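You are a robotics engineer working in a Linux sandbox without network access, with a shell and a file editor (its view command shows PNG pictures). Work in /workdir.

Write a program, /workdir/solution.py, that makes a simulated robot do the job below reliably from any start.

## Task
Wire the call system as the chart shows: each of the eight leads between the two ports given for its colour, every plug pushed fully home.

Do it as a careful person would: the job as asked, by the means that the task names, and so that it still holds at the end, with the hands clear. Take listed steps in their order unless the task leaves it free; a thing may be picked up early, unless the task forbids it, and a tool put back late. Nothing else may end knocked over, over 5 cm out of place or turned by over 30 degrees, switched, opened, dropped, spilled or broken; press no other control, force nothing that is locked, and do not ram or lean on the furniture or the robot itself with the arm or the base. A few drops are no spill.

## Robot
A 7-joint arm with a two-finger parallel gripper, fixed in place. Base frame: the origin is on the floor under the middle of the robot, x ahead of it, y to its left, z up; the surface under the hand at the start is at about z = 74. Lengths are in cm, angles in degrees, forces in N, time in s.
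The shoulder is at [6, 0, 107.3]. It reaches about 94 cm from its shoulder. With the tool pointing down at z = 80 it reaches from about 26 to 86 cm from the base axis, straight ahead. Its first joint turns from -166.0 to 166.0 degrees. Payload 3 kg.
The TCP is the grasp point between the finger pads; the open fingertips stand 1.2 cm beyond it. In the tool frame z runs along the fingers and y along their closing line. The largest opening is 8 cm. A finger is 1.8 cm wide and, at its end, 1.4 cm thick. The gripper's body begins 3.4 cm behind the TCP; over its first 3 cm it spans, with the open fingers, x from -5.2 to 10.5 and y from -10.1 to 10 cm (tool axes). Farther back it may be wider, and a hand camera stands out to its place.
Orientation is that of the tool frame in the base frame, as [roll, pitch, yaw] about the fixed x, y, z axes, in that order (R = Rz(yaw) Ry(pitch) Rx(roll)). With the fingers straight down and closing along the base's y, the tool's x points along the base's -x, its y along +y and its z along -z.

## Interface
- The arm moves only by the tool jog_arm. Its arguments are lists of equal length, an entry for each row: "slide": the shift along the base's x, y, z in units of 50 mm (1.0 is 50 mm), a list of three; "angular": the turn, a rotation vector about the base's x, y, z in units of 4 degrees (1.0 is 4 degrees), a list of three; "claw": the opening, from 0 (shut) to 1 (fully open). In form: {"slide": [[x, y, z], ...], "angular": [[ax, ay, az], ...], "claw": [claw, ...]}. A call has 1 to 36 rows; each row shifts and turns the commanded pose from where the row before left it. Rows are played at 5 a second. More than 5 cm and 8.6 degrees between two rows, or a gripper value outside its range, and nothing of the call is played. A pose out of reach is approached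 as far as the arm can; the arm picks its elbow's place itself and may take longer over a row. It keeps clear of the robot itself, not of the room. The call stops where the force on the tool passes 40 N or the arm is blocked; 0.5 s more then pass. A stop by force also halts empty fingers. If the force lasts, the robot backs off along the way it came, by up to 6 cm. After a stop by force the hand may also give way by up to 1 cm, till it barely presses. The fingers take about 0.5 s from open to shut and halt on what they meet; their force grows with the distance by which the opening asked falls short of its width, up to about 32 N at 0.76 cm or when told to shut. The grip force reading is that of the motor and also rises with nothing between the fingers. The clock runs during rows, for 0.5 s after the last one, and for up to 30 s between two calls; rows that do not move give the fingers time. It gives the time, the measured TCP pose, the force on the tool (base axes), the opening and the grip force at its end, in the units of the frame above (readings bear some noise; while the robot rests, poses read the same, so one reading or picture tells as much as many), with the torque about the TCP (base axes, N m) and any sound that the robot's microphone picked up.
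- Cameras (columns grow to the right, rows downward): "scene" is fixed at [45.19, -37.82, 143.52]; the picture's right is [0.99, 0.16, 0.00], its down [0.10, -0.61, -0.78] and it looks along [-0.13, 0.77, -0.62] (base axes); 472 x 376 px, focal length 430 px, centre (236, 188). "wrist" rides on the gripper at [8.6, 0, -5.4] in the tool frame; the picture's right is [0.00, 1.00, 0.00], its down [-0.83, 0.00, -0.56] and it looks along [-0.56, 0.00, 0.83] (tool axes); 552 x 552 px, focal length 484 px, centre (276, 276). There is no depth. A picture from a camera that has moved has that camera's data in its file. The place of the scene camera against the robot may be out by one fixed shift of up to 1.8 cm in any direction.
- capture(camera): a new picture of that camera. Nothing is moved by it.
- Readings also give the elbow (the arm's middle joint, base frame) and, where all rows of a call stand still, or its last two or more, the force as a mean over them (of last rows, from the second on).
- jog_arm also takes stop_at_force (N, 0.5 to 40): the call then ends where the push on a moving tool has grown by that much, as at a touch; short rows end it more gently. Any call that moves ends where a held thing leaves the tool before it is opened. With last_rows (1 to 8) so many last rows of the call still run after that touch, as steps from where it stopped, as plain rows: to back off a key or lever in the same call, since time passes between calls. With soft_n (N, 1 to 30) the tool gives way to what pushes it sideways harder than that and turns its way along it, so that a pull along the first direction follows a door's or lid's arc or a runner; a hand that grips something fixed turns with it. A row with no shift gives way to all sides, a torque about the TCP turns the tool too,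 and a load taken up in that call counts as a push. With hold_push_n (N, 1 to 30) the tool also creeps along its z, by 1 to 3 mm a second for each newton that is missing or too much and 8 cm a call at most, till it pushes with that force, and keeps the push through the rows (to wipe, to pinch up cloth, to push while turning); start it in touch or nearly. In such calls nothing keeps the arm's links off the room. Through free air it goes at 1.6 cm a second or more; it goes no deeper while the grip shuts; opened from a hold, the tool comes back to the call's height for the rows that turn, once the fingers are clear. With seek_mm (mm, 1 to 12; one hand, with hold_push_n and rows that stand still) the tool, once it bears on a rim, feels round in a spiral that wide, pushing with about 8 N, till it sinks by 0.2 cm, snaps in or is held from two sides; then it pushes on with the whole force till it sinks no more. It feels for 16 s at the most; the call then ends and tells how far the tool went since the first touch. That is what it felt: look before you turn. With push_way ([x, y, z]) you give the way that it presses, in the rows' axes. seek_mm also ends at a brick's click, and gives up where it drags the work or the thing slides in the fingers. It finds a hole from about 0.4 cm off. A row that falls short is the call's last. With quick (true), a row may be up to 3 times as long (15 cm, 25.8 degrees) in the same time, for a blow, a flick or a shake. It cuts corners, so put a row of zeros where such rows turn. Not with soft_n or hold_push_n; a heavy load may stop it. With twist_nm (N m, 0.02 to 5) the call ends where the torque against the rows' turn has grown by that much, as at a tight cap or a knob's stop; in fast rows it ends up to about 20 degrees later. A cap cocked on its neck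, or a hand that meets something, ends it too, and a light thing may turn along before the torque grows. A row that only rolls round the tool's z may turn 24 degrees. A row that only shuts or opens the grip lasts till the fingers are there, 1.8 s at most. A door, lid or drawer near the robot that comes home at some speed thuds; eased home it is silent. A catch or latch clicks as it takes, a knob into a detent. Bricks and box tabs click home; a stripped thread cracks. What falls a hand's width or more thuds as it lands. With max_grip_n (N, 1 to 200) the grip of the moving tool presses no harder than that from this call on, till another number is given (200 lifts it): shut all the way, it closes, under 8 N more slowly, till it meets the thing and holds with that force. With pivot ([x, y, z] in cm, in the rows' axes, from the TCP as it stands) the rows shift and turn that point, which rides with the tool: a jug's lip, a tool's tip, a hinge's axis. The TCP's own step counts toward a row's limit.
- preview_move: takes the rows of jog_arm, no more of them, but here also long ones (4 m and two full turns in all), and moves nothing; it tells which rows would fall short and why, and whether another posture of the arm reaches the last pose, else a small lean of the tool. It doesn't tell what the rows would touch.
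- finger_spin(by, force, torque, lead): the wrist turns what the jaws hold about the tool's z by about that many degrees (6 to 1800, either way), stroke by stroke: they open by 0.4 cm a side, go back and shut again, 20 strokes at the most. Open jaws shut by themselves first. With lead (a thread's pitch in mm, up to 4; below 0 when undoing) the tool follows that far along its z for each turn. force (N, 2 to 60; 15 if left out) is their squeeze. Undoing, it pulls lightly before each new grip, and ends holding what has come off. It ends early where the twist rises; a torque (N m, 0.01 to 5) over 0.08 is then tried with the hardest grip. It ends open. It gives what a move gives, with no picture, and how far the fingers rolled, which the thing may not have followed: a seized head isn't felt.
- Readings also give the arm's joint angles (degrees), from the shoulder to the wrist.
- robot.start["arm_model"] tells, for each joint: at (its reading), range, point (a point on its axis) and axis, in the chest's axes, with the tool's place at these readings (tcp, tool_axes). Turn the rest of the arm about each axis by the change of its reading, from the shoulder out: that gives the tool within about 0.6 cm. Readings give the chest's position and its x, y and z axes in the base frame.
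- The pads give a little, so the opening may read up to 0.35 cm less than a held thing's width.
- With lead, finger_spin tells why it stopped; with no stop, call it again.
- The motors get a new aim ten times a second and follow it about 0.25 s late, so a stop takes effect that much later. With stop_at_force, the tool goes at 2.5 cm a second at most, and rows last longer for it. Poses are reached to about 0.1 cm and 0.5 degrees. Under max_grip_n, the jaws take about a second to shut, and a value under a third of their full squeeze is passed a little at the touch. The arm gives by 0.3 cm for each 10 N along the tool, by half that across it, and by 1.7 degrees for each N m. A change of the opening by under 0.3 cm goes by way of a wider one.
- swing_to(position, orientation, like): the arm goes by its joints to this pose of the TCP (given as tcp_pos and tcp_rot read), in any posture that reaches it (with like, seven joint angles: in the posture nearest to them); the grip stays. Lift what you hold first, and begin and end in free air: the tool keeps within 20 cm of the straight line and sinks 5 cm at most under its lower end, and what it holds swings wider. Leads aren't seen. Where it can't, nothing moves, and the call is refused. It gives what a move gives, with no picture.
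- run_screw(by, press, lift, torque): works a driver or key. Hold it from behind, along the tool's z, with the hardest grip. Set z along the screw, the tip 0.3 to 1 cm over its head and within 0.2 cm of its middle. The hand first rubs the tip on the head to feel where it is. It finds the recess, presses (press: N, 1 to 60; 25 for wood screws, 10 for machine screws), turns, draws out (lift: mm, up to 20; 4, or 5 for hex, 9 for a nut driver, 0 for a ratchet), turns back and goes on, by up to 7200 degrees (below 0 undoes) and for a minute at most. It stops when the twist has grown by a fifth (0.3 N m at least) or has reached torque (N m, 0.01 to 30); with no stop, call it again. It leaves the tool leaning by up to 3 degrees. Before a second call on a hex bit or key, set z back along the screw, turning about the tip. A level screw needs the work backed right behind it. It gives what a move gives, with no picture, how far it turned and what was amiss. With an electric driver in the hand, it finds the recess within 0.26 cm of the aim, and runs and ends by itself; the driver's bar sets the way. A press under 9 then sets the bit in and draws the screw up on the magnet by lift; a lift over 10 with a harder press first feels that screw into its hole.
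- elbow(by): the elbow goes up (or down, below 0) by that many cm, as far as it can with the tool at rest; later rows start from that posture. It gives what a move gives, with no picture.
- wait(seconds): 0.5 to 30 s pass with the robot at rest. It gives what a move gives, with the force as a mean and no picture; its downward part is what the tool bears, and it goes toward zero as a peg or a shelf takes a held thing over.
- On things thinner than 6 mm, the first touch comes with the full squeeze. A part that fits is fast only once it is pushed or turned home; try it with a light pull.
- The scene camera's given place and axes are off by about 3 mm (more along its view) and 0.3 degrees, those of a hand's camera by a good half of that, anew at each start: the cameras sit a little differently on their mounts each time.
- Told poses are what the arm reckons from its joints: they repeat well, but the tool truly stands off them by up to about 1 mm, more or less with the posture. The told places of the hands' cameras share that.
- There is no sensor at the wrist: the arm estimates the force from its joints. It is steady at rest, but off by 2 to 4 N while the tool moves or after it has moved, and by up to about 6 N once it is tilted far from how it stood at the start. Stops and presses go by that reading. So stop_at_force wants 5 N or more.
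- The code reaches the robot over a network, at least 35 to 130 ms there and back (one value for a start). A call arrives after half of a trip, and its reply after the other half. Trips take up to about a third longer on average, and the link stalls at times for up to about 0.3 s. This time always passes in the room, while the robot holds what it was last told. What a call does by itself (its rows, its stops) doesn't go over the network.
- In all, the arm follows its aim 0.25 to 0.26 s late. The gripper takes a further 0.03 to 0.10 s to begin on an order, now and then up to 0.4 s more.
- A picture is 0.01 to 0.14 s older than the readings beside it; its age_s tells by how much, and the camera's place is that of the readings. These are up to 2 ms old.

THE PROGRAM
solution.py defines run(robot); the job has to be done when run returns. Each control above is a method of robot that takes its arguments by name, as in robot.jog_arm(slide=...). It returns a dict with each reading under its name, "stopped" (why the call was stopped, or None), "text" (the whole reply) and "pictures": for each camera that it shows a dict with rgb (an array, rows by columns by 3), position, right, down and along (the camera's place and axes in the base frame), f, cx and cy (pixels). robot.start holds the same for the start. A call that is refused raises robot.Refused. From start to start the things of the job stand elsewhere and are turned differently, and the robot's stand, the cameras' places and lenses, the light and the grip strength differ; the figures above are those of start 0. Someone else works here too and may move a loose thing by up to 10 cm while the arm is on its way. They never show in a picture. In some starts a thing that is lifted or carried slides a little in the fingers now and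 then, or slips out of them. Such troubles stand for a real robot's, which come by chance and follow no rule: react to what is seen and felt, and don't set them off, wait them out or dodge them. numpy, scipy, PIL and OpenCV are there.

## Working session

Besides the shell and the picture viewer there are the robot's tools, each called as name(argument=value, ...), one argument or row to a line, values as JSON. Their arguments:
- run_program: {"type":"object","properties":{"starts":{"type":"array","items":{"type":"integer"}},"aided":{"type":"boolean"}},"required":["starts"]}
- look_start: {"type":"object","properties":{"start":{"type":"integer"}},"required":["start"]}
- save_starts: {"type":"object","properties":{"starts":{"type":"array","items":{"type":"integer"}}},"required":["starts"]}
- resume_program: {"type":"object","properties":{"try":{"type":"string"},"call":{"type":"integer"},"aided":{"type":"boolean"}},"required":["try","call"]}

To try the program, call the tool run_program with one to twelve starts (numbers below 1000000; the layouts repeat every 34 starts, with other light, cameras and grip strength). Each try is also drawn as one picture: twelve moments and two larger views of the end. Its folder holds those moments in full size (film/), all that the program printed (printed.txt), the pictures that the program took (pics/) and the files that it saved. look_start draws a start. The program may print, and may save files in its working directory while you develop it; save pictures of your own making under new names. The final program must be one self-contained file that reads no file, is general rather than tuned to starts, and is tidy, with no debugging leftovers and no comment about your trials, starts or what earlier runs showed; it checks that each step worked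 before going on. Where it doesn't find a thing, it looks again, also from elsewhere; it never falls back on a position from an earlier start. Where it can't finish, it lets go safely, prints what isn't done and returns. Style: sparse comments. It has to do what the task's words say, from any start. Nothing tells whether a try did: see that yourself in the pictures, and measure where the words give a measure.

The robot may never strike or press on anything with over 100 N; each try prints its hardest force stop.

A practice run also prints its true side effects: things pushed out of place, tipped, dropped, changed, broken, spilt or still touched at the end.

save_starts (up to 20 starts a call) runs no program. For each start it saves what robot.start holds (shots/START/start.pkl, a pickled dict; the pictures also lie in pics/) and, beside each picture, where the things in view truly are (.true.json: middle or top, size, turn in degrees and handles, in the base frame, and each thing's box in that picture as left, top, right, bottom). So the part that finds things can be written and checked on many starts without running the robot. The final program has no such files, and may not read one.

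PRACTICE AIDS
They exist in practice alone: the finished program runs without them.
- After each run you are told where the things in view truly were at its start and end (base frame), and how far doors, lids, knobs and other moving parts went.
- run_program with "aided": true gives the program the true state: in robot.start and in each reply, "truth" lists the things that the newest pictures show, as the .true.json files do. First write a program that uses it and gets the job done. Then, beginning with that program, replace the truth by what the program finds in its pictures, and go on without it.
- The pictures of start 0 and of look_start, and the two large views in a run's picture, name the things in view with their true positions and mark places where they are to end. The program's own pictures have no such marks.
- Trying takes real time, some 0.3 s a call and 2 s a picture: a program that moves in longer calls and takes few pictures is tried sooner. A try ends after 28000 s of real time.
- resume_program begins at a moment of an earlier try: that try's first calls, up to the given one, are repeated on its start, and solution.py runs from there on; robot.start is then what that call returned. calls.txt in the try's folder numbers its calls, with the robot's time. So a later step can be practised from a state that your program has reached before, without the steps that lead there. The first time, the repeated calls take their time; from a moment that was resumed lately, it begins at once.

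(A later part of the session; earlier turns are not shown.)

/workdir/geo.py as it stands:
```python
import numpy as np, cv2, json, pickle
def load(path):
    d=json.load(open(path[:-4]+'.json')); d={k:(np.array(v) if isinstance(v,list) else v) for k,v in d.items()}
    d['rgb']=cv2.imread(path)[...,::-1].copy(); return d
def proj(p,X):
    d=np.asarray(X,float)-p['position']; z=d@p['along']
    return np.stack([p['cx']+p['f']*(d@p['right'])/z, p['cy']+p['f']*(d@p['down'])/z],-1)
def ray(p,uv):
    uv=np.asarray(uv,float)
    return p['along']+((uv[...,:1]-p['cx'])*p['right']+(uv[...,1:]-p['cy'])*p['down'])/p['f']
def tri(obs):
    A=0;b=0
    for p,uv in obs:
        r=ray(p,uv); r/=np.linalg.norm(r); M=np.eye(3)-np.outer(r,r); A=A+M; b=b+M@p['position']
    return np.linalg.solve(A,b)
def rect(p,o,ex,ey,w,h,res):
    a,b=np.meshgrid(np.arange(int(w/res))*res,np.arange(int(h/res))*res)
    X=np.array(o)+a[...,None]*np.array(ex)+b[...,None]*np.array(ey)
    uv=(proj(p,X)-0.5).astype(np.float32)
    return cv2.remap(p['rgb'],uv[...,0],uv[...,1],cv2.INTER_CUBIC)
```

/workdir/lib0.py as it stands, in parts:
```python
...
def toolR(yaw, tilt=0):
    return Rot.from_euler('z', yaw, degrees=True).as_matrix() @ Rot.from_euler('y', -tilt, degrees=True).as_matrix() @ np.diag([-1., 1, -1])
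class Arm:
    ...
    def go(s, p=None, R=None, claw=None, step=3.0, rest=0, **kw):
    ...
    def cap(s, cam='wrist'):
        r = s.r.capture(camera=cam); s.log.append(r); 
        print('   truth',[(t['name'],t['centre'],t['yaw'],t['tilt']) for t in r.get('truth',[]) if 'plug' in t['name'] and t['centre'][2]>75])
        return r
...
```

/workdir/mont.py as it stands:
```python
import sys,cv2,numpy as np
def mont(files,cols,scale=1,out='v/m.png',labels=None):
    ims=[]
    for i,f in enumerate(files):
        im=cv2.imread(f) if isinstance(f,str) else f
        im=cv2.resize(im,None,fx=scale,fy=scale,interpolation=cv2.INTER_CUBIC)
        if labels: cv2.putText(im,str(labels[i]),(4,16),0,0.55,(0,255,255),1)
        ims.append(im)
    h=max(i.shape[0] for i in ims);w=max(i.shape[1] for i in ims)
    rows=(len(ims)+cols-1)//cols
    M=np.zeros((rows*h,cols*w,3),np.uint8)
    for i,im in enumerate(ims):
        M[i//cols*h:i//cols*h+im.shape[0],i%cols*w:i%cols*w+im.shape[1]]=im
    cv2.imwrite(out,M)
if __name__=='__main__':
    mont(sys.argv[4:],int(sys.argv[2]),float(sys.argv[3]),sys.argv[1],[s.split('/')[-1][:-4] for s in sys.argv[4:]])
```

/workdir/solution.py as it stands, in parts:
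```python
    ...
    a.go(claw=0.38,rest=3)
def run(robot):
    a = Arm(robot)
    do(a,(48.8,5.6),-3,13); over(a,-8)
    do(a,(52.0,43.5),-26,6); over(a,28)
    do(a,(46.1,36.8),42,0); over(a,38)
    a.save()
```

run_program(
  starts=[1],
  aided=true,
)

```text
start 1: the program ran to its end; ended at 88 s after 48 calls; force stops 0; side effects: none; picture: runs/008_start1/film.png
truly, at the start (base frame, cm): white lead middle [42.4, 50.7, 74.3]; white plug middle [54.0, 47.4, 74.6], turned -116.0 degrees; white plug middle [52.0, 43.5, 74.6], turned -116.0 degrees; pink lead middle [37.5, 28.3, 74.5]; pink plug middle [46.1, 36.8, 74.6], turned -48.0 degrees; pink plug middle [48.4, 33.9, 74.6], turned -56.0 degrees; purple lead middle [34.7, 31.8, 74.4]; purple plug middle [46.1, 27.8, 74.6], turned -116.0 degrees; purple plug middle [44.1, 24.8, 74.7], turned -117.0 degrees; green lead middle [42.1, 20.6, 74.4]; green plug middle [54.1, 18.3, 74.6], turned -107.0 degrees; green plug middle [52.6, 14.3, 74.6], turned -112.0 degrees; red lead middle [37.2, 8.4, 74.3]; red plug middle [49.1, 10.0, 74.6], turned -93.0 degrees; red plug middle [48.8, 5.6, 74.6], turned -93.0 degrees; blue lead middle [35.8, 0.4, 74.3]
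truly, at the end (base frame, cm): white lead middle [44.6, 39.2, 74.6]; white plug middle [51.9, 52.2, 74.6], turned -66.0 degrees; white plug middle [56.3, 25.4, 74.6], turned -121.0 degrees; pink lead middle [42.2, 38.5, 74.5]; pink plug middle [54.7, 50.0, 74.6], turned -57.0 degrees; pink plug middle [50.0, 33.5, 74.6], turned -50.0 degrees; purple lead middle [37.3, 35.8, 74.3]; purple plug middle [46.4, 28.2, 74.6], turned -137.0 degrees; purple plug middle [44.9, 26.9, 74.6], turned -139.0 degrees; green lead middle [44.8, 27.3, 74.9]; green plug middle [53.3, 20.0, 74.6], turned 60.0 degrees; green plug middle [51.6, 17.0, 74.6], turned 30.0 degrees; red lead middle [44.9, -10.0, 75.4]; red plug middle [48.5, 7.9, 74.7], turned -28.0 degrees; red plug middle [57.7, -21.0, 77.5], turned -90.0 degrees; blue lead middle [35.8, 0.4, 74.3]
t [45.51 36.26 75.35] -> time: 58.6 | tcp_pos: [45.51, 36.24, 75.38] | tcp_rot: [180.0, -0.2, -137.8] | contact_force: [-0.4, 1.3, -0.3] | mean force: [-0.35, 1.33, -0.26] | finger_gap: 1.34 | gripper_force: 24.3
   truth [('white plug', [57.7, 16.3, 77.5], -90.0, 90)]
want [45.51 36.26 83.  ] -> time: 59.8 | tcp_pos: [45.49, 36.21, 82.97] | tcp_rot: [180.0, -0.2, -137.8] | contact_force: [-1.0, 1.1, -1.3] | finger_gap: 1.31 | gripper_force: 23.8
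want [45.51 51.   83.  ] -> time: 62.1 | tcp_pos: [45.52, 50.91, 82.99] | tcp_rot: [180.0, -0.1, 180.0] | contact_force: [0.4, 1.0, -1.0] | finger_gap: 1.09 | gripper_force: 24.3 | heard: pop
   truth [('pink plug', [46.9, 50.9, 83.3], -88.0, 91)]
want [53.   51.   78.25] -> time: 63.8 | tcp_pos: [53.03, 50.97, 78.24] | tcp_rot: [180.0, -0.2, 180.0] | contact_force: [-1.2, -2.0, -0.4] | finger_gap: 1.09 | gripper_force: 23.8
want [55.2  51.   78.25] -> time: 64.7 | tcp_pos: [55.1, 50.91, 78.19] | tcp_rot: [180.0, -0.3, -179.9] | contact_force: [-6.7, 0.2, -1.8] | finger_gap: 1.09 | gripper_force: 24.0
   truth [('pink plug', [56.5, 50.9, 78.5], -88.0, 92)]
want [55.2  51.   78.25] -> time: 81.8 | tcp_pos: [55.47, 50.58, 78.01] | tcp_rot: [179.8, -0.1, -180.0] | contact_force: [-7.7, -1.4, 0.5] | mean force: [-7.65, 0.94, 0.05] | finger_gap: 1.12 | gripper_force: 24.2 | the tool went since the first touch: [0.35, -0.36, -0.17]
   truth [('pink plug', [56.7, 50.6, 78.6], -77.0, 110)]
want [55.47 50.58 78.01] -> time: 84.2 | tcp_pos: [55.45, 50.57, 78.01] | tcp_rot: [179.8, -0.2, -180.0] | contact_force: [0.5, 0.2, -1.6] | mean force: [0.03, 0.23, -1.54] | finger_gap: 3.01 | gripper_force: 0.1
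want [55.47 50.58 88.  ] -> time: 85.6 | tcp_pos: [55.7, 50.62, 87.92] | tcp_rot: [-180.0, -0.3, -180.0] | contact_force: [0.9, -0.4, -1.0] | finger_gap: 3.23 | gripper_force: 0.1
want [ 44.  38. 104.] -> time: 88.0 | tcp_pos: [44.26, 38.06, 103.98] | tcp_rot: [-180.0, -12.0, 179.8] | contact_force: [-0.8, 0.4, -0.8] | finger_gap: 7.97 | gripper_force: 0.1
   truth []
[('white plug', [51.9, 52.2, 74.6], -66.0, 90), ('white plug', [56.3, 25.4, 74.6], -121.0, 89), ('pink plug', [54.7, 50.0, 74.6], -57.0, 90), ('pink plug', [50.0, 33.5, 74.6], -50.0, 90), ('purple plug', [46.4, 28.2, 74.6], -137.0, 88), ('purple plug', [44.9, 26.9, 74.6], -139.0, 87), ('green plug', [53.3, 20.0, 74.6], 60.0, 90), ('green plug', [51.6, 17.0, 74.6], 30.0, 90), ('red plug', [48.5, 7.9, 74.7], -28.0, 88), ('blue plug', [48.1, 0.0, 74.6], -102.0, 90)]
```

```bash
cd /workdir; D=$(ls -d runs/* | tail -1); grep -E "went|stopped|truth" $D/printed.txt | cut -c1-420 | sed 's/contact_force[^|]*| mean/mean/; s/gripper_force//'; python3 mont.py v/a.png 4 0.85 $(ls $D/pics/*.png | tail -n +3 | awk 'NR%5!=4')
```

```text
   truth []
   truth [('red plug', [48.9, -20.9, 82.3], -90.0, 90)]
   truth [('red plug', [56.0, -20.8, 77.5], -90.0, 90)]
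want [ 55.2  -20.75  78.25] -> time: 17.9 | tcp_pos: [56.86, -21.0, 78.29] | tcp_rot: [-179.9, -0.9, 179.4] | mean force: [-7.3, -0.29, -0.61] | finger_gap: 1.12 | : 24.4 | the tool went since the first touch: [0.7, -0.01, 0.01] | heard: snap | stopped in row 4: it sank and bears again, or is held from two sides; the commanded pose is now the measured one
   truth [('red plug', [57.7, -21.0, 77.5], -90.0, 89)]
   truth [('red plug', [57.7, -21.0, 77.5], -90.0, 89)]
   truth []
   truth [('white plug', [50.9, 16.3, 82.2], -91.0, 90)]
   truth [('white plug', [56.0, 16.3, 77.5], -91.0, 90)]
want [55.2  16.3  78.25] -> time: 42.6 | tcp_pos: [56.77, 16.28, 78.3] | tcp_rot: [-179.7, -0.8, -179.8] | mean force: [-9.33, 1.38, 0.31] | finger_gap: 1.54 | : 24.1 | the tool went since the first touch: [0.67, 0.01, 0.03] | heard: snap | stopped in row 4: it sank and bears again, or is held from two sides; the commanded pose is now the measured one
   truth [('white plug', [57.7, 16.3, 77.5], -90.0, 89)]
   truth [('white plug', [57.7, 16.3, 77.5], -90.0, 90)]
   truth [('white plug', [57.7, 16.3, 77.5], -90.0, 90)]
   truth [('pink plug', [46.9, 50.9, 83.3], -88.0, 91)]
   truth [('pink plug', [56.5, 50.9, 78.5], -88.0, 92)]
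want [55.2  51.   78.25] -> time: 81.8 | tcp_pos: [55.47, 50.58, 78.01] | tcp_rot: [179.8, -0.1, -180.0] | mean force: [-7.65, 0.94, 0.05] | finger_gap: 1.12 | : 24.2 | the tool went since the first touch: [0.35, -0.36, -0.17]
   truth [('pink plug', [56.7, 50.6, 78.6], -77.0, 110)]
   truth []
```

View /workdir/v/a.png

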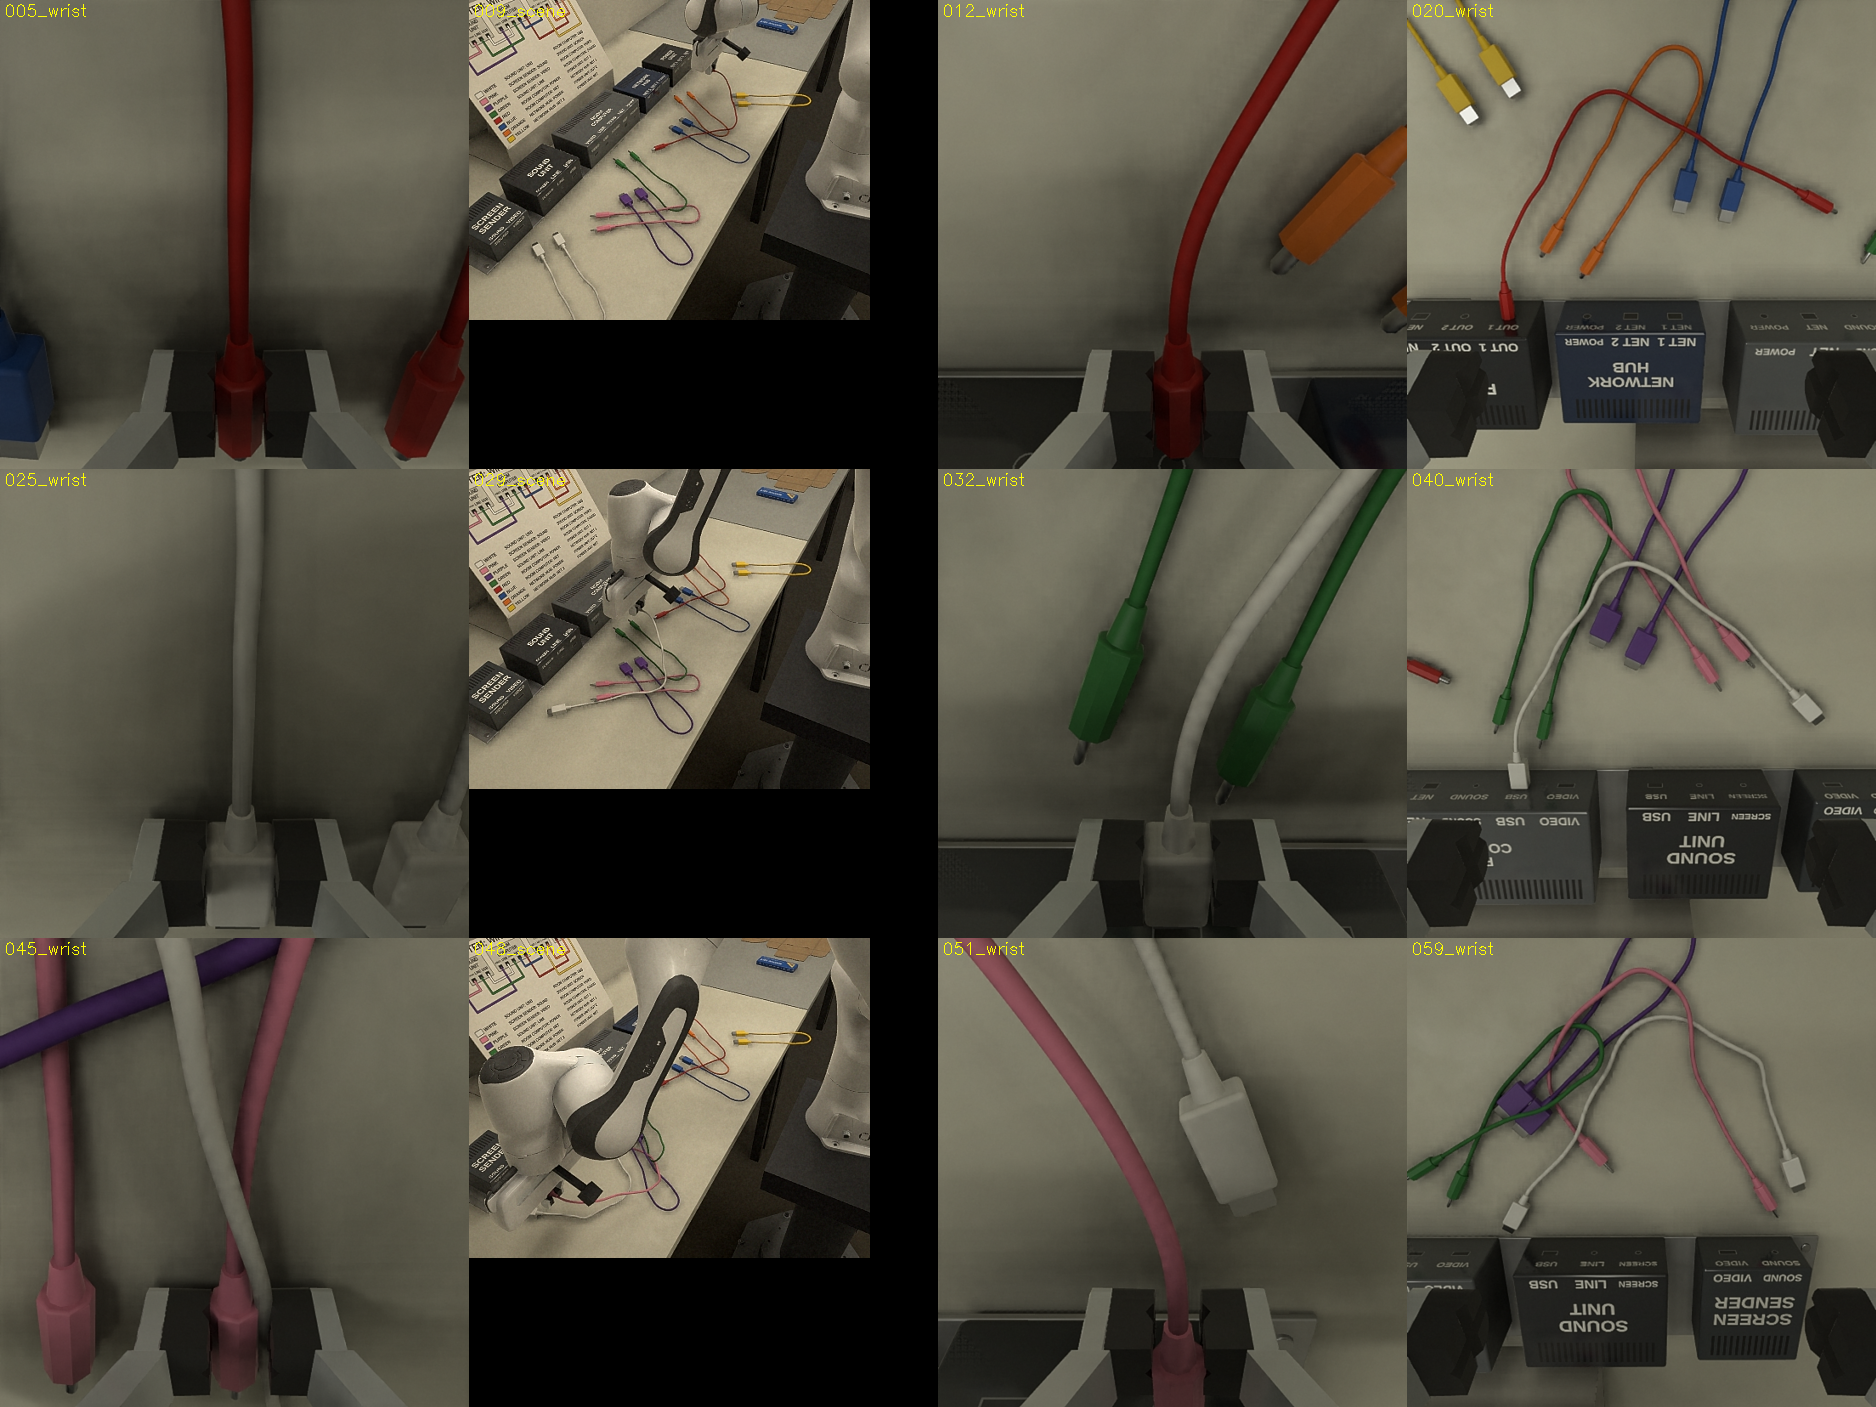

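save_starts(
  starts=[34,35,36,37,38,39,40,41,42,43,44,45,46,47,48,49,50,51,52,53],
)

```text
shots/34: start.pkl, pics/000_scene.true.json, pics/000_wrist.true.json
shots/35: start.pkl, pics/000_scene.true.json, pics/000_wrist.true.json
shots/36: start.pkl, pics/000_scene.true.json, pics/000_wrist.true.json
shots/37: start.pkl, pics/000_scene.true.json, pics/000_wrist.true.json
shots/38: start.pkl, pics/000_scene.true.json, pics/000_wrist.true.json
shots/39: start.pkl, pics/000_scene.true.json, pics/000_wrist.true.json
shots/40: start.pkl, pics/000_scene.true.json, pics/000_wrist.true.json
shots/41: start.pkl, pics/000_scene.true.json, pics/000_wrist.true.json
shots/42: start.pkl, pics/000_scene.true.json, pics/000_wrist.true.json
shots/43: start.pkl, pics/000_scene.true.json, pics/000_wrist.true.json
shots/44: start.pkl, pics/000_scene.true.json, pics/000_wrist.true.json
shots/45: start.pkl, pics/000_scene.true.json, pics/000_wrist.true.json
shots/46: start.pkl, pics/000_scene.true.json, pics/000_wrist.true.json
shots/47: start.pkl, pics/000_scene.true.json, pics/000_wrist.true.json
shots/48: start.pkl, pics/000_scene.true.json, pics/000_wrist.true.json
shots/49: start.pkl, pics/000_scene.true.json, pics/000_wrist.true.json
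shots/50: start.pkl, pics/000_scene.true.json, pics/000_wrist.true.json
shots/51: start.pkl, pics/000_scene.true.json, pics/000_wrist.true.json
shots/52: start.pkl, pics/000_scene.true.json, pics/000_wrist.true.json
shots/53: start.pkl, pics/000_scene.true.json, pics/000_wrist.true.json
```

save_starts(
  starts=[54,55,56,57,58,59,60,61,62,63,64,65,66,67],
)

```text
shots/54: start.pkl, pics/000_scene.true.json, pics/000_wrist.true.json
shots/55: start.pkl, pics/000_scene.true.json, pics/000_wrist.true.json
shots/56: start.pkl, pics/000_scene.true.json, pics/000_wrist.true.json
shots/57: start.pkl, pics/000_scene.true.json, pics/000_wrist.true.json
shots/58: start.pkl, pics/000_scene.true.json, pics/000_wrist.true.json
shots/59: start.pkl, pics/000_scene.true.json, pics/000_wrist.true.json
shots/60: start.pkl, pics/000_scene.true.json, pics/000_wrist.true.json
shots/61: start.pkl, pics/000_scene.true.json, pics/000_wrist.true.json
shots/62: start.pkl, pics/000_scene.true.json, pics/000_wrist.true.json
shots/63: start.pkl, pics/000_scene.true.json, pics/000_wrist.true.json
shots/64: start.pkl, pics/000_scene.true.json, pics/000_wrist.true.json
shots/65: start.pkl, pics/000_scene.true.json, pics/000_wrist.true.json
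shots/66: start.pkl, pics/000_scene.true.json, pics/000_wrist.true.json
shots/67: start.pkl, pics/000_scene.true.json, pics/000_wrist.true.json
```

```bash
cd /workdir; python3 -c "import matplotlib; print(matplotlib.__version__)"; python3 -c "import sklearn"; python3 -c "import numba"; which gcc g++ cc; python3 -c "
from mont import *
mont([f'shots/{i}/pics/000_wrist.png' for i in range(6,41)],7,0.5,'v/a.png',list(range(6,41)))
"
```

```text
Traceback (most recent call last):
  File "<string>", line 1, in <module>
    import matplotlib; print(matplotlib.__version__)
    ^^^^^^^^^^^^^^^^^
ModuleNotFoundError: No module named 'matplotlib'
Traceback (most recent call last):
  File "<string>", line 1, in <module>
    import sklearn
ModuleNotFoundError: No module named 'sklearn'
Traceback (most recent call last):
  File "<string>", line 1, in <module>
    import numba
ModuleNotFoundError: No module named 'numba'
which: no gcc in (/usr/local/sbin:/usr/local/bin:/usr/sbin:/usr/bin:/sbin:/bin)
which: no g++ in (/usr/local/sbin:/usr/local/bin:/usr/sbin:/usr/bin:/sbin:/bin)
which: no cc in (/usr/local/sbin:/usr/local/bin:/usr/sbin:/usr/bin:/sbin:/bin)
```

View /workdir/v/a.png

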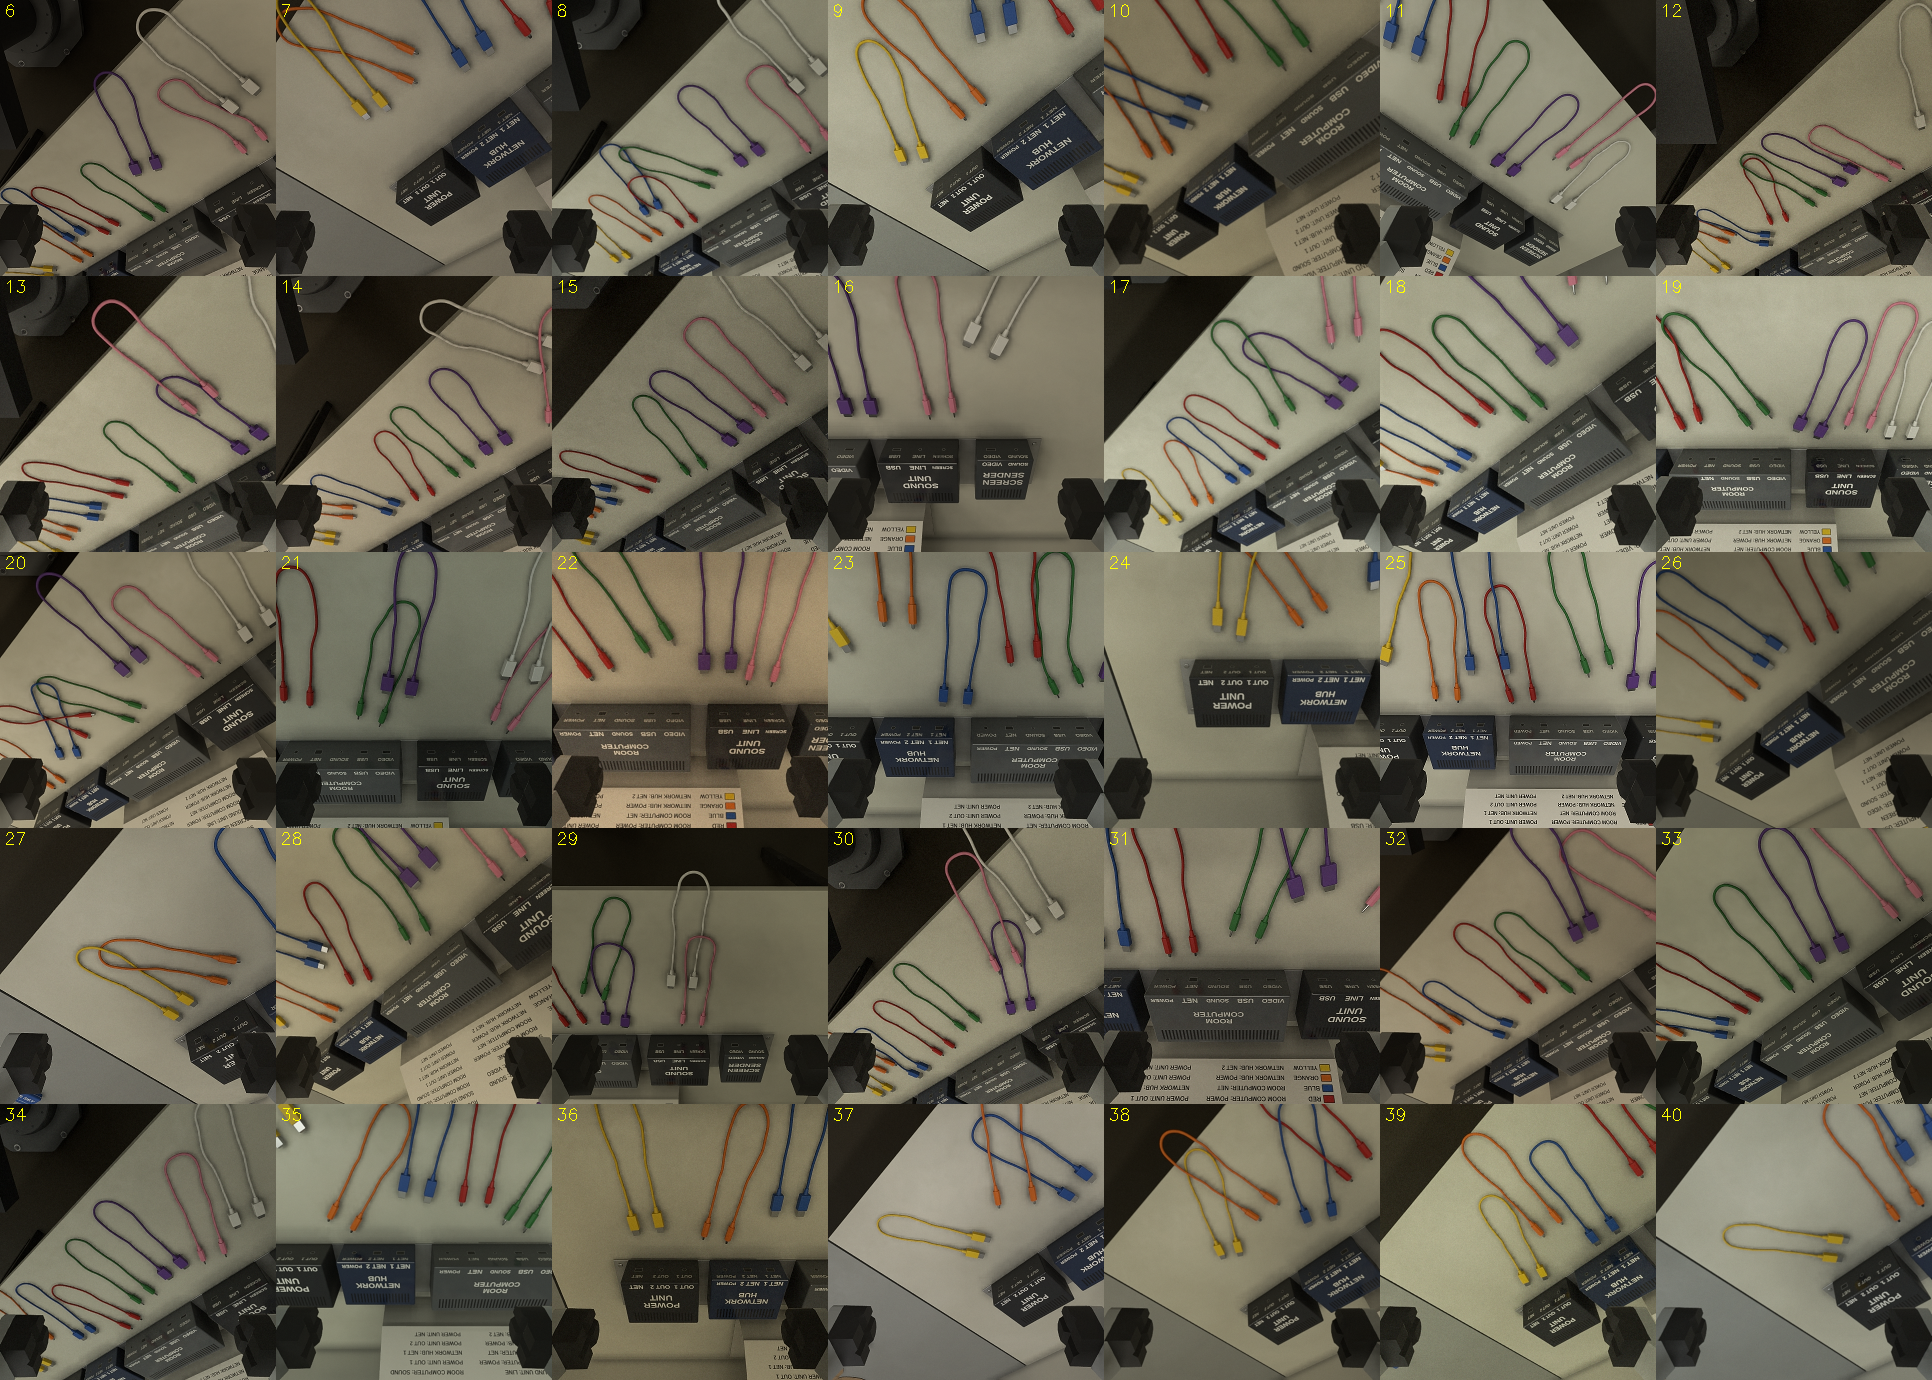

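```bash
cd /workdir; cat > coarse.py <<'E'
from geo import *
TABLE=74.0
UNITS=[(33.3,42.7,8,6.2),(15.9,29.6,10,7.0),(-9.8,12.7,11,7.4),(-26.6,-13.0,9,6.0),(-42.5,-28.9,10,7.0)]
def sample(pic,img,X):
    d=X-pic['position']; z=d@pic['along']
    uv=(proj(pic,X)-0.5).astype(np.float32); uv[z<1]=-9
    return cv2.remap(img,uv[...,0],uv[...,1],cv2.INTER_LINEAR,borderValue=(np.nan,)*4)
def rough(pics):
    g=np.arange(-110,111,1.0); gx,gy=np.meshgrid(g,g,indexing='ij')
    near=(np.hypot(gx,gy)>30)&(np.hypot(gx,gy)<75)
    layers=[]
    for pic in pics:
        L=np.log(cv2.GaussianBlur(pic['rgb'].astype(np.float32),(0,0),1.0)+4)
        low,top=(sample(pic,L,np.stack([gx,gy,np.full_like(gx,TABLE+h)],-1)) for h in (0,6.5))
        t=low[near&np.isfinite(low[...,0])]; lum=t.mean(1); ref=np.median(t[lum>np.percentile(lum,70)],0)
        low,top=low-ref,top-ref
        dark=lambda m: np.clip((-m.mean(-1)-0.35)/0.4,0,1)*2-1
        blue=np.clip((top[...,2]-top[...,0]-0.2)/0.3,0,1)
        vivid=np.clip((np.ptp(low,axis=-1)-0.25)/0.25,0,1)*(low.max(-1)>-0.9)
        layers.append(np.stack([dark(top),blue,dark(low),vivid]))
    layers=np.array(layers); maps=(np.nansum(layers,0)/np.maximum(np.isfinite(layers).sum(0),1)).astype(np.float32)
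    k=np.arange(-52,53,1.0); kx,ky=np.meshgrid(k,k,indexing='ij')
    best=(-9,)
    for yaw in np.radians(np.arange(-180,180,1.5)):
        a=kx*np.cos(yaw)+ky*np.sin(yaw); u=-kx*np.sin(yaw)+ky*np.cos(yaw)
        box=lambda a0,a1,u0,u1: np.clip(np.minimum(a-a0,a1-a)+0.5,0,1)*np.clip(np.minimum(u-u0,u1-u)+0.5,0,1)
        unit=lambda m: m/m.sum()
        tops=[box(0,d,u0,u1) for u0,u1,d,h in UNITS]
        K=[unit(sum(tops)),unit(tops[3])-unit(box(0,10,-45,45)-tops[3]),-unit(box(-4,0,-43,43))-0.5*unit(box(-22,-4,-43,43)),3*unit(box(-20,-5,-42,32))]
        s=sum(cv2.matchTemplate(m[30:-30,30:-30].copy() if 0 else m,kk.astype(np.float32),cv2.TM_CCORR) for m,kk in zip(maps,K)) if 0 else sum(cv2.filter2D(m,-1,kk.astype(np.float32),borderType=cv2.BORDER_CONSTANT) for m,kk in zip(maps,K))
        away=gx*np.cos(yaw)+gy*np.sin(yaw)
        s[(away<30)|(np.hypot(gx,gy)>85)]=-9
        i=np.unravel_index(s.argmax(),s.shape)
        if s[i]>best[0]: best=(s[i],gx[i],gy[i],np.degrees(yaw))
    return best
if __name__=='__main__':
    from mont import mont
    import time
    ims=[];out={}
    for i in range(68):
        s=pickle.load(open(f'shots/{i}/start.pkl','rb')); p=s['pictures']['scene']
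        t=time.time(); sc,x,y,yaw=rough([p]); out[i]=(x,y,yaw)
        n=np.array([np.cos(np.radians(yaw)),np.sin(np.radians(yaw)),0]); l=np.array([-n[1],n[0],0]); o=np.array([x,y,74.])
        ends=[o+l*40.3,o-l*40.3]
        print(i,round(float(sc),2),x,y,yaw,'dist %.0f lat %.0f'%(o@n,o@l),'reach',[round(float(np.hypot(e[0]-6,e[1]))) for e in ends],round(time.time()-t,1))
        im=p['rgb'][...,::-1].copy()
        for u0,u1,d,h in UNITS:
            q=proj(p,[o+l*u0,o+l*u1,o+l*u1+[0,0,h],o+l*u0+[0,0,h]]); cv2.polylines(im,[q.astype(np.int32)],True,(0,255,0))
        ims.append(im)
    pickle.dump(out,open('rough.pkl','wb'))
    mont(ims[:34],7,0.58,'v/a.png',list(range(34)))
E
python3 coarse.py | awk '{a[NR]=$0} END{for(i=1;i<=34;i++) print a[i], " || ", a[i+34]}'
```

```text
0 2.76 49.0 47.0 45.0 dist 68 lat -1 reach [77, 74] 3.0  ||  34 2.85 49.0 49.0 46.5 dist 69 lat -2 reach [78, 75] 3.2
1 2.62 58.0 10.0 1.5000000000000002 dist 58 lat 8 reach [72, 61] 2.8  ||  35 2.38 59.0 13.0 1.5000000000000002 dist 59 lat 11 reach [74, 61] 3.3
2 2.59 63.0 13.0 1.5000000000000002 dist 63 lat 11 reach [77, 64] 3.0  ||  36 2.5 58.0 7.0 -4.5 dist 57 lat 12 reach [73, 59] 3.1
3 2.19 46.0 43.0 42.0 dist 63 lat 1 reach [74, 68] 3.0  ||  37 2.66 38.0 48.0 49.5 dist 61 lat 2 reach [74, 66] 3.1
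4 2.22 48.0 39.0 43.5 dist 62 lat -5 reach [70, 70] 2.9  ||  38 2.9 49.0 40.0 46.5 dist 63 lat -8 reach [69, 73] 3.1
5 2.46 46.0 39.0 39.0 dist 60 lat 1 reach [72, 66] 2.8  ||  39 2.58 46.0 39.0 39.0 dist 60 lat 1 reach [72, 66] 3.1
6 2.77 42.0 50.0 45.0 dist 65 lat 6 reach [79, 68] 2.9  ||  40 2.86 41.0 49.0 46.5 dist 64 lat 4 reach [77, 68] 3.3
7 2.71 45.0 44.0 46.5 dist 63 lat -2 reach [72, 70] 2.9  ||  41 2.19 42.0 35.0 46.5 dist 54 lat -6 reach [63, 66] 3.1
8 2.43 44.0 45.0 40.5 dist 63 lat 6 reach [77, 66] 2.9  ||  42 2.27 46.0 50.0 45.0 dist 68 lat 3 reach [79, 72] 3.0
9 2.52 38.0 47.0 49.5 dist 60 lat 2 reach [73, 66] 3.1  ||  43 2.94 43.0 47.0 46.5 dist 64 lat 1 reach [75, 69] 3.0
10 2.4 40.0 41.0 42.0 dist 57 lat 4 reach [71, 62] 3.3  ||  44 2.72 40.0 51.0 45.0 dist 64 lat 8 reach [80, 66] 2.9
11 2.75 53.0 -38.0 -43.5 dist 65 lat 9 reach [75, 70] 3.1  ||  45 2.78 51.0 -38.0 -43.5 dist 63 lat 8 reach [73, 69] 3.0
12 2.28 43.0 39.0 40.5 dist 58 lat 2 reach [70, 64] 3.0  ||  46 2.77 46.0 42.0 48.00000000000001 dist 62 lat -6 reach [70, 72] 3.1
13 2.27 40.0 45.0 52.50000000000001 dist 60 lat -4 reach [70, 69] 3.0  ||  47 2.38 39.0 43.0 48.00000000000001 dist 58 lat -0 reach [70, 65] 3.1
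14 2.38 56.0 47.0 40.5 dist 73 lat -1 reach [81, 78] 3.1  ||  48 2.72 54.0 51.0 45.0 dist 74 lat -2 reach [82, 80] 2.9
15 2.97 53.0 54.0 45.0 dist 76 lat 1 reach [85, 80] 3.1  ||  49 2.96 53.0 53.0 46.5 dist 75 lat -2 reach [83, 80] 2.9
16 3.02 59.0 0.0 1.5000000000000002 dist 59 lat -2 reach [66, 67] 3.0  ||  50 2.53 59.0 -1.0 0.0 dist 59 lat -1 reach [66, 67] 2.9
17 2.88 52.0 53.0 46.5 dist 74 lat -1 reach [82, 79] 3.0  ||  51 2.55 51.0 54.0 46.5 dist 74 lat 0 reach [83, 79] 3.0
18 2.48 46.0 43.0 36.0 dist 62 lat 8 reach [77, 65] 3.0  ||  52 2.58 49.0 48.0 45.0 dist 69 lat -1 reach [78, 74] 2.7
19 2.25 63.0 11.0 1.5000000000000002 dist 63 lat 9 reach [76, 65] 3.0  ||  53 2.66 65.0 11.0 1.5000000000000002 dist 65 lat 9 reach [77, 67] 2.7
20 2.43 49.0 46.0 45.0 dist 67 lat -2 reach [76, 74] 3.0  ||  54 2.73 45.0 42.0 42.0 dist 62 lat 1 reach [73, 67] 2.7
21 2.27 61.0 10.0 -3.0000000000000004 dist 60 lat 13 reach [76, 61] 2.9  ||  55 2.91 67.0 13.0 1.5000000000000002 dist 67 lat 11 reach [80, 68] 2.6
22 2.38 58.0 -3.0 -1.5000000000000002 dist 58 lat -1 reach [65, 67] 2.9  ||  56 2.65 59.0 2.0 1.5000000000000002 dist 59 lat 0 reach [67, 66] 2.6
23 2.72 63.0 18.0 3.0000000000000004 dist 64 lat 15 reach [80, 63] 3.0  ||  57 2.14 60.0 8.0 -3.0000000000000004 dist 59 lat 11 reach [74, 61] 2.6
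24 2.27 54.0 5.0 -7.499999999999999 dist 53 lat 12 reach [70, 55] 2.9  ||  58 2.53 59.0 11.0 0.0 dist 59 lat 11 reach [74, 61] 2.7
25 2.36 64.0 12.0 -7.499999999999999 dist 62 lat 20 reach [82, 60] 3.0  ||  59 2.57 68.0 15.0 1.5000000000000002 dist 68 lat 13 reach [82, 68] 2.7
26 3.02 46.0 44.0 48.00000000000001 dist 63 lat -5 reach [72, 72] 2.9  ||  60 2.25 44.0 35.0 37.5 dist 56 lat 1 reach [68, 63] 3.0
27 2.63 47.0 50.0 46.5 dist 69 lat 0 reach [79, 74] 3.2  ||  61 2.74 47.0 51.0 46.5 dist 69 lat 1 reach [80, 74] 2.9
28 2.63 40.0 50.0 48.00000000000001 dist 64 lat 4 reach [77, 68] 3.2  ||  62 2.49 40.0 39.0 40.5 dist 56 lat 4 reach [70, 61] 2.9
29 2.76 56.0 9.0 -4.5 dist 55 lat 13 reach [72, 56] 3.3  ||  63 2.58 64.0 15.0 1.5000000000000002 dist 64 lat 13 reach [79, 64] 2.6
30 2.76 46.0 51.0 43.5 dist 68 lat 5 reach [81, 71] 3.3  ||  64 2.31 41.0 45.0 45.0 dist 61 lat 3 reach [74, 66] 2.5
31 2.76 65.0 14.0 0.0 dist 65 lat 14 reach [80, 65] 3.2  ||  65 2.8 64.0 14.0 1.5000000000000002 dist 64 lat 12 reach [79, 65] 2.5
32 2.94 48.0 48.0 45.0 dist 68 lat 0 reach [78, 73] 3.1  ||  66 2.83 50.0 47.0 46.5 dist 69 lat -4 reach [76, 76] 2.6
33 2.3 43.0 44.0 45.0 dist 62 lat 1 reach [73, 67] 3.1  ||  67 2.62 45.0 53.0 45.0 dist 69 lat 6 reach [82, 72] 2.6
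```

View /workdir/v/a.png

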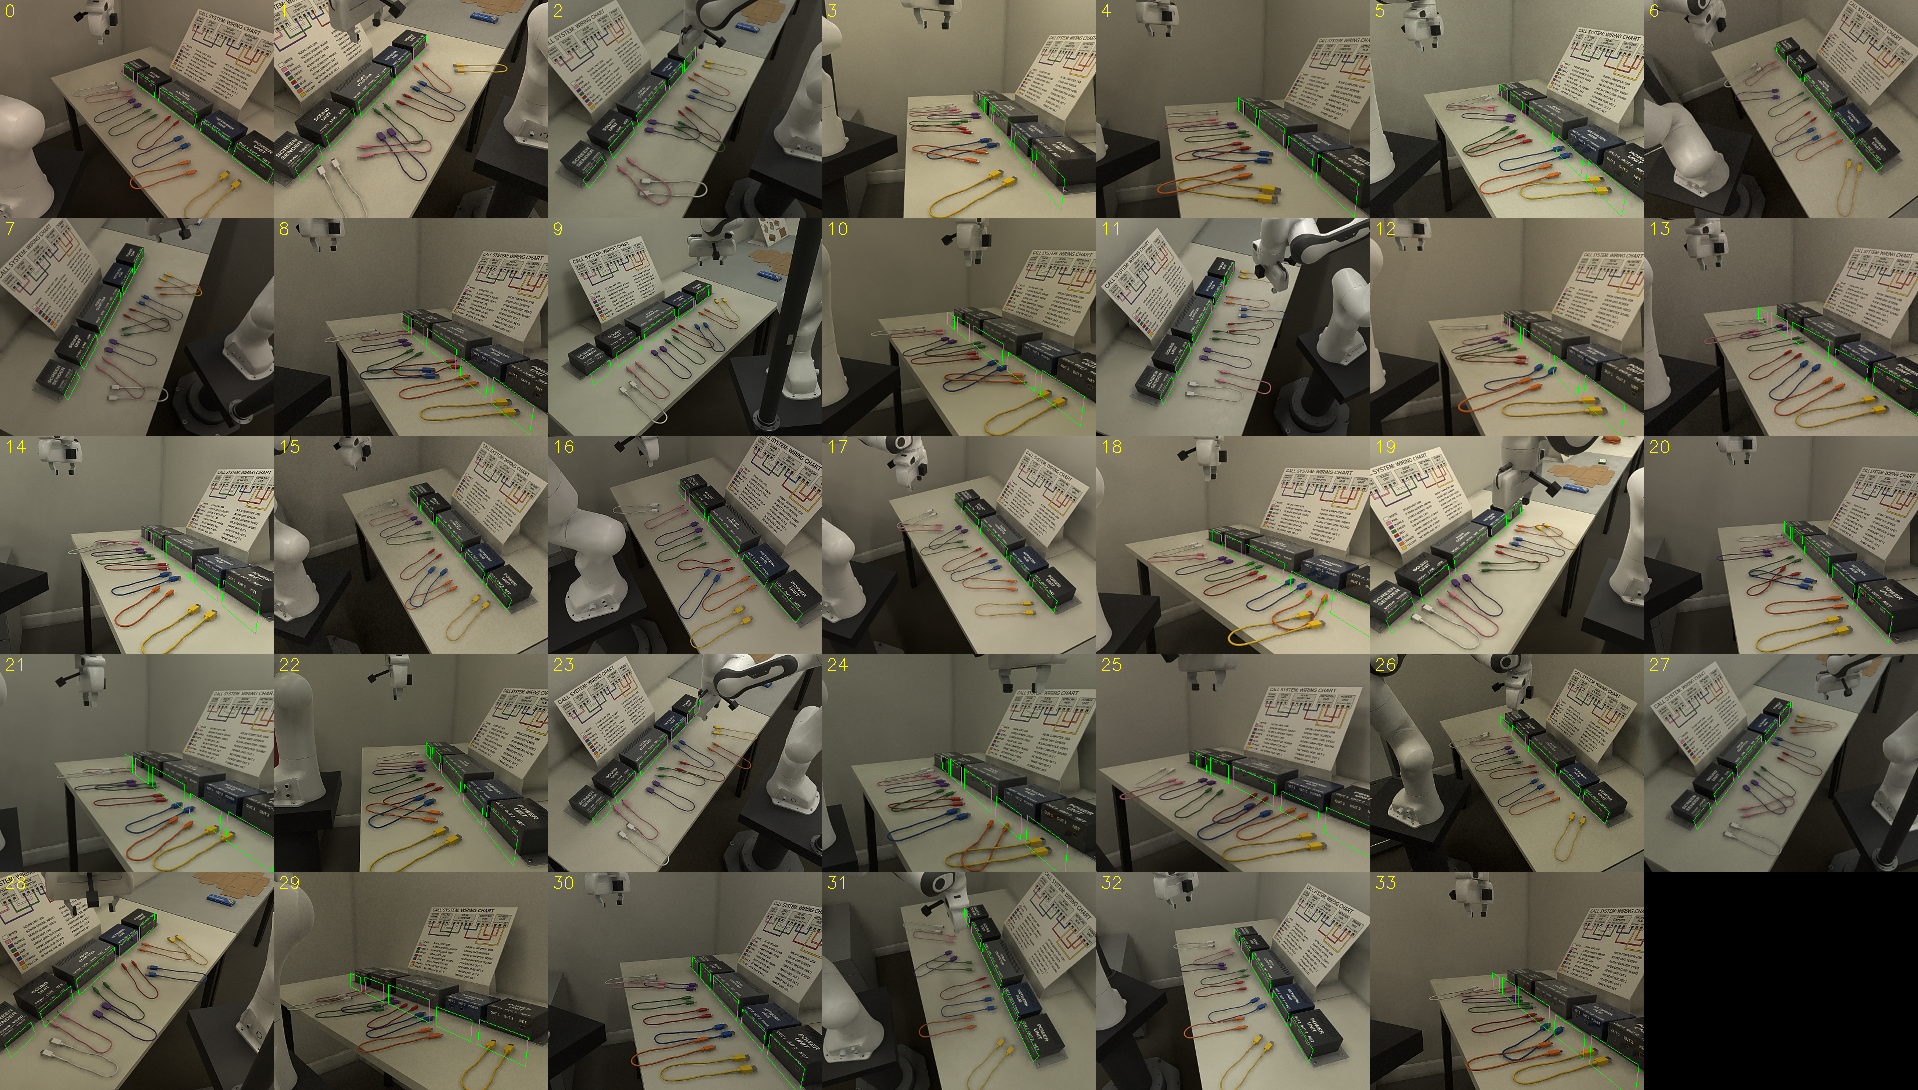

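```bash
cd /workdir; python3 - <<'E'
s=open('coarse.py').read()
s=s.replace("-unit(box(-4,0,-43,43))-0.5*unit(box(-22,-4,-43,43))","unit(sum(box(0,3,u0,u1) for u0,u1,d,h in UNITS))-unit(box(-3,0,-43,43))-0.5*unit(box(-22,-3,-43,43))")
s=s.replace("sum(cv2.matchTemplate(m[30:-30,30:-30].copy() if 0 else m,kk.astype(np.float32),cv2.TM_CCORR) for m,kk in zip(maps,K)) if 0 else ","")
open('coarse.py','w').write(s)
g=open('geo.py').read(); c=s[:s.index("if __name__")].replace('from geo import *','')
open('solution.py','w').write(open('lib0.py').read()+g+c+'''
def run(robot):
    a=Arm(robot)
    pics=[robot.start['pictures']['scene']]
    sc,x,y,yaw=rough(pics); print(sc,x,y,yaw)
    def W(p):
        n=np.array([np.cos(np.radians(yaw)),np.sin(np.radians(yaw)),0]); l=np.array([-n[1],n[0],0])
        return np.array([x,y,74.])+p[0]*n+p[1]*l+[0,0,p[2]]
    ov=[]
    us=[36,12,-12,-36]
    if np.linalg.norm(W((-18,36,24))-a.p)>np.linalg.norm(W((-18,-36,24))-a.p): us=us[::-1]
    for u in us:
        a.go(W((-17,u,23)),toolR(yaw,-10),rest=1); ov.append(a.cap()['pictures']['wrist'])
    sc,x,y,yaw=rough(ov); print(sc,x,y,yaw)
    us=[38,22.7,1.5,-19.8,-35.7]
    if us[0]*a.p@W((0,1,0))<us[0]*a.p@W((0,0,0)): us=us[::-1]
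    for u in us:
        a.go(W((-9,u,15)),toolR(yaw,0),rest=1); a.cap()
    a.go(W((-8,-8,13)),toolR(yaw+30,0),rest=1); a.cap()
    a.go(W((-8,8,13)),toolR(yaw-30,0),rest=1); a.cap()
    a.go(W((-6,1.5,9.5)),toolR(yaw,0),rest=1); a.cap()
    a.go(W((-14,1.5,10)),toolR(yaw,20),rest=1); a.cap()
    a.go(W((-22,0,9)),toolR(yaw,0),claw=0.6,rest=1); a.cap()
    a.go(W((-22,-6,9)),toolR(yaw,0),claw=0.6,rest=1); a.cap()
    for p in ((-12,33,10),(-12,26,10),(-7,30,12)):
        a.go(W(p),toolR(yaw,0),claw=1,rest=1); a.cap()
    pickle.dump((x,y,yaw),open('rack.pkl','wb'))
''')
E
```

```text
(no output)
```

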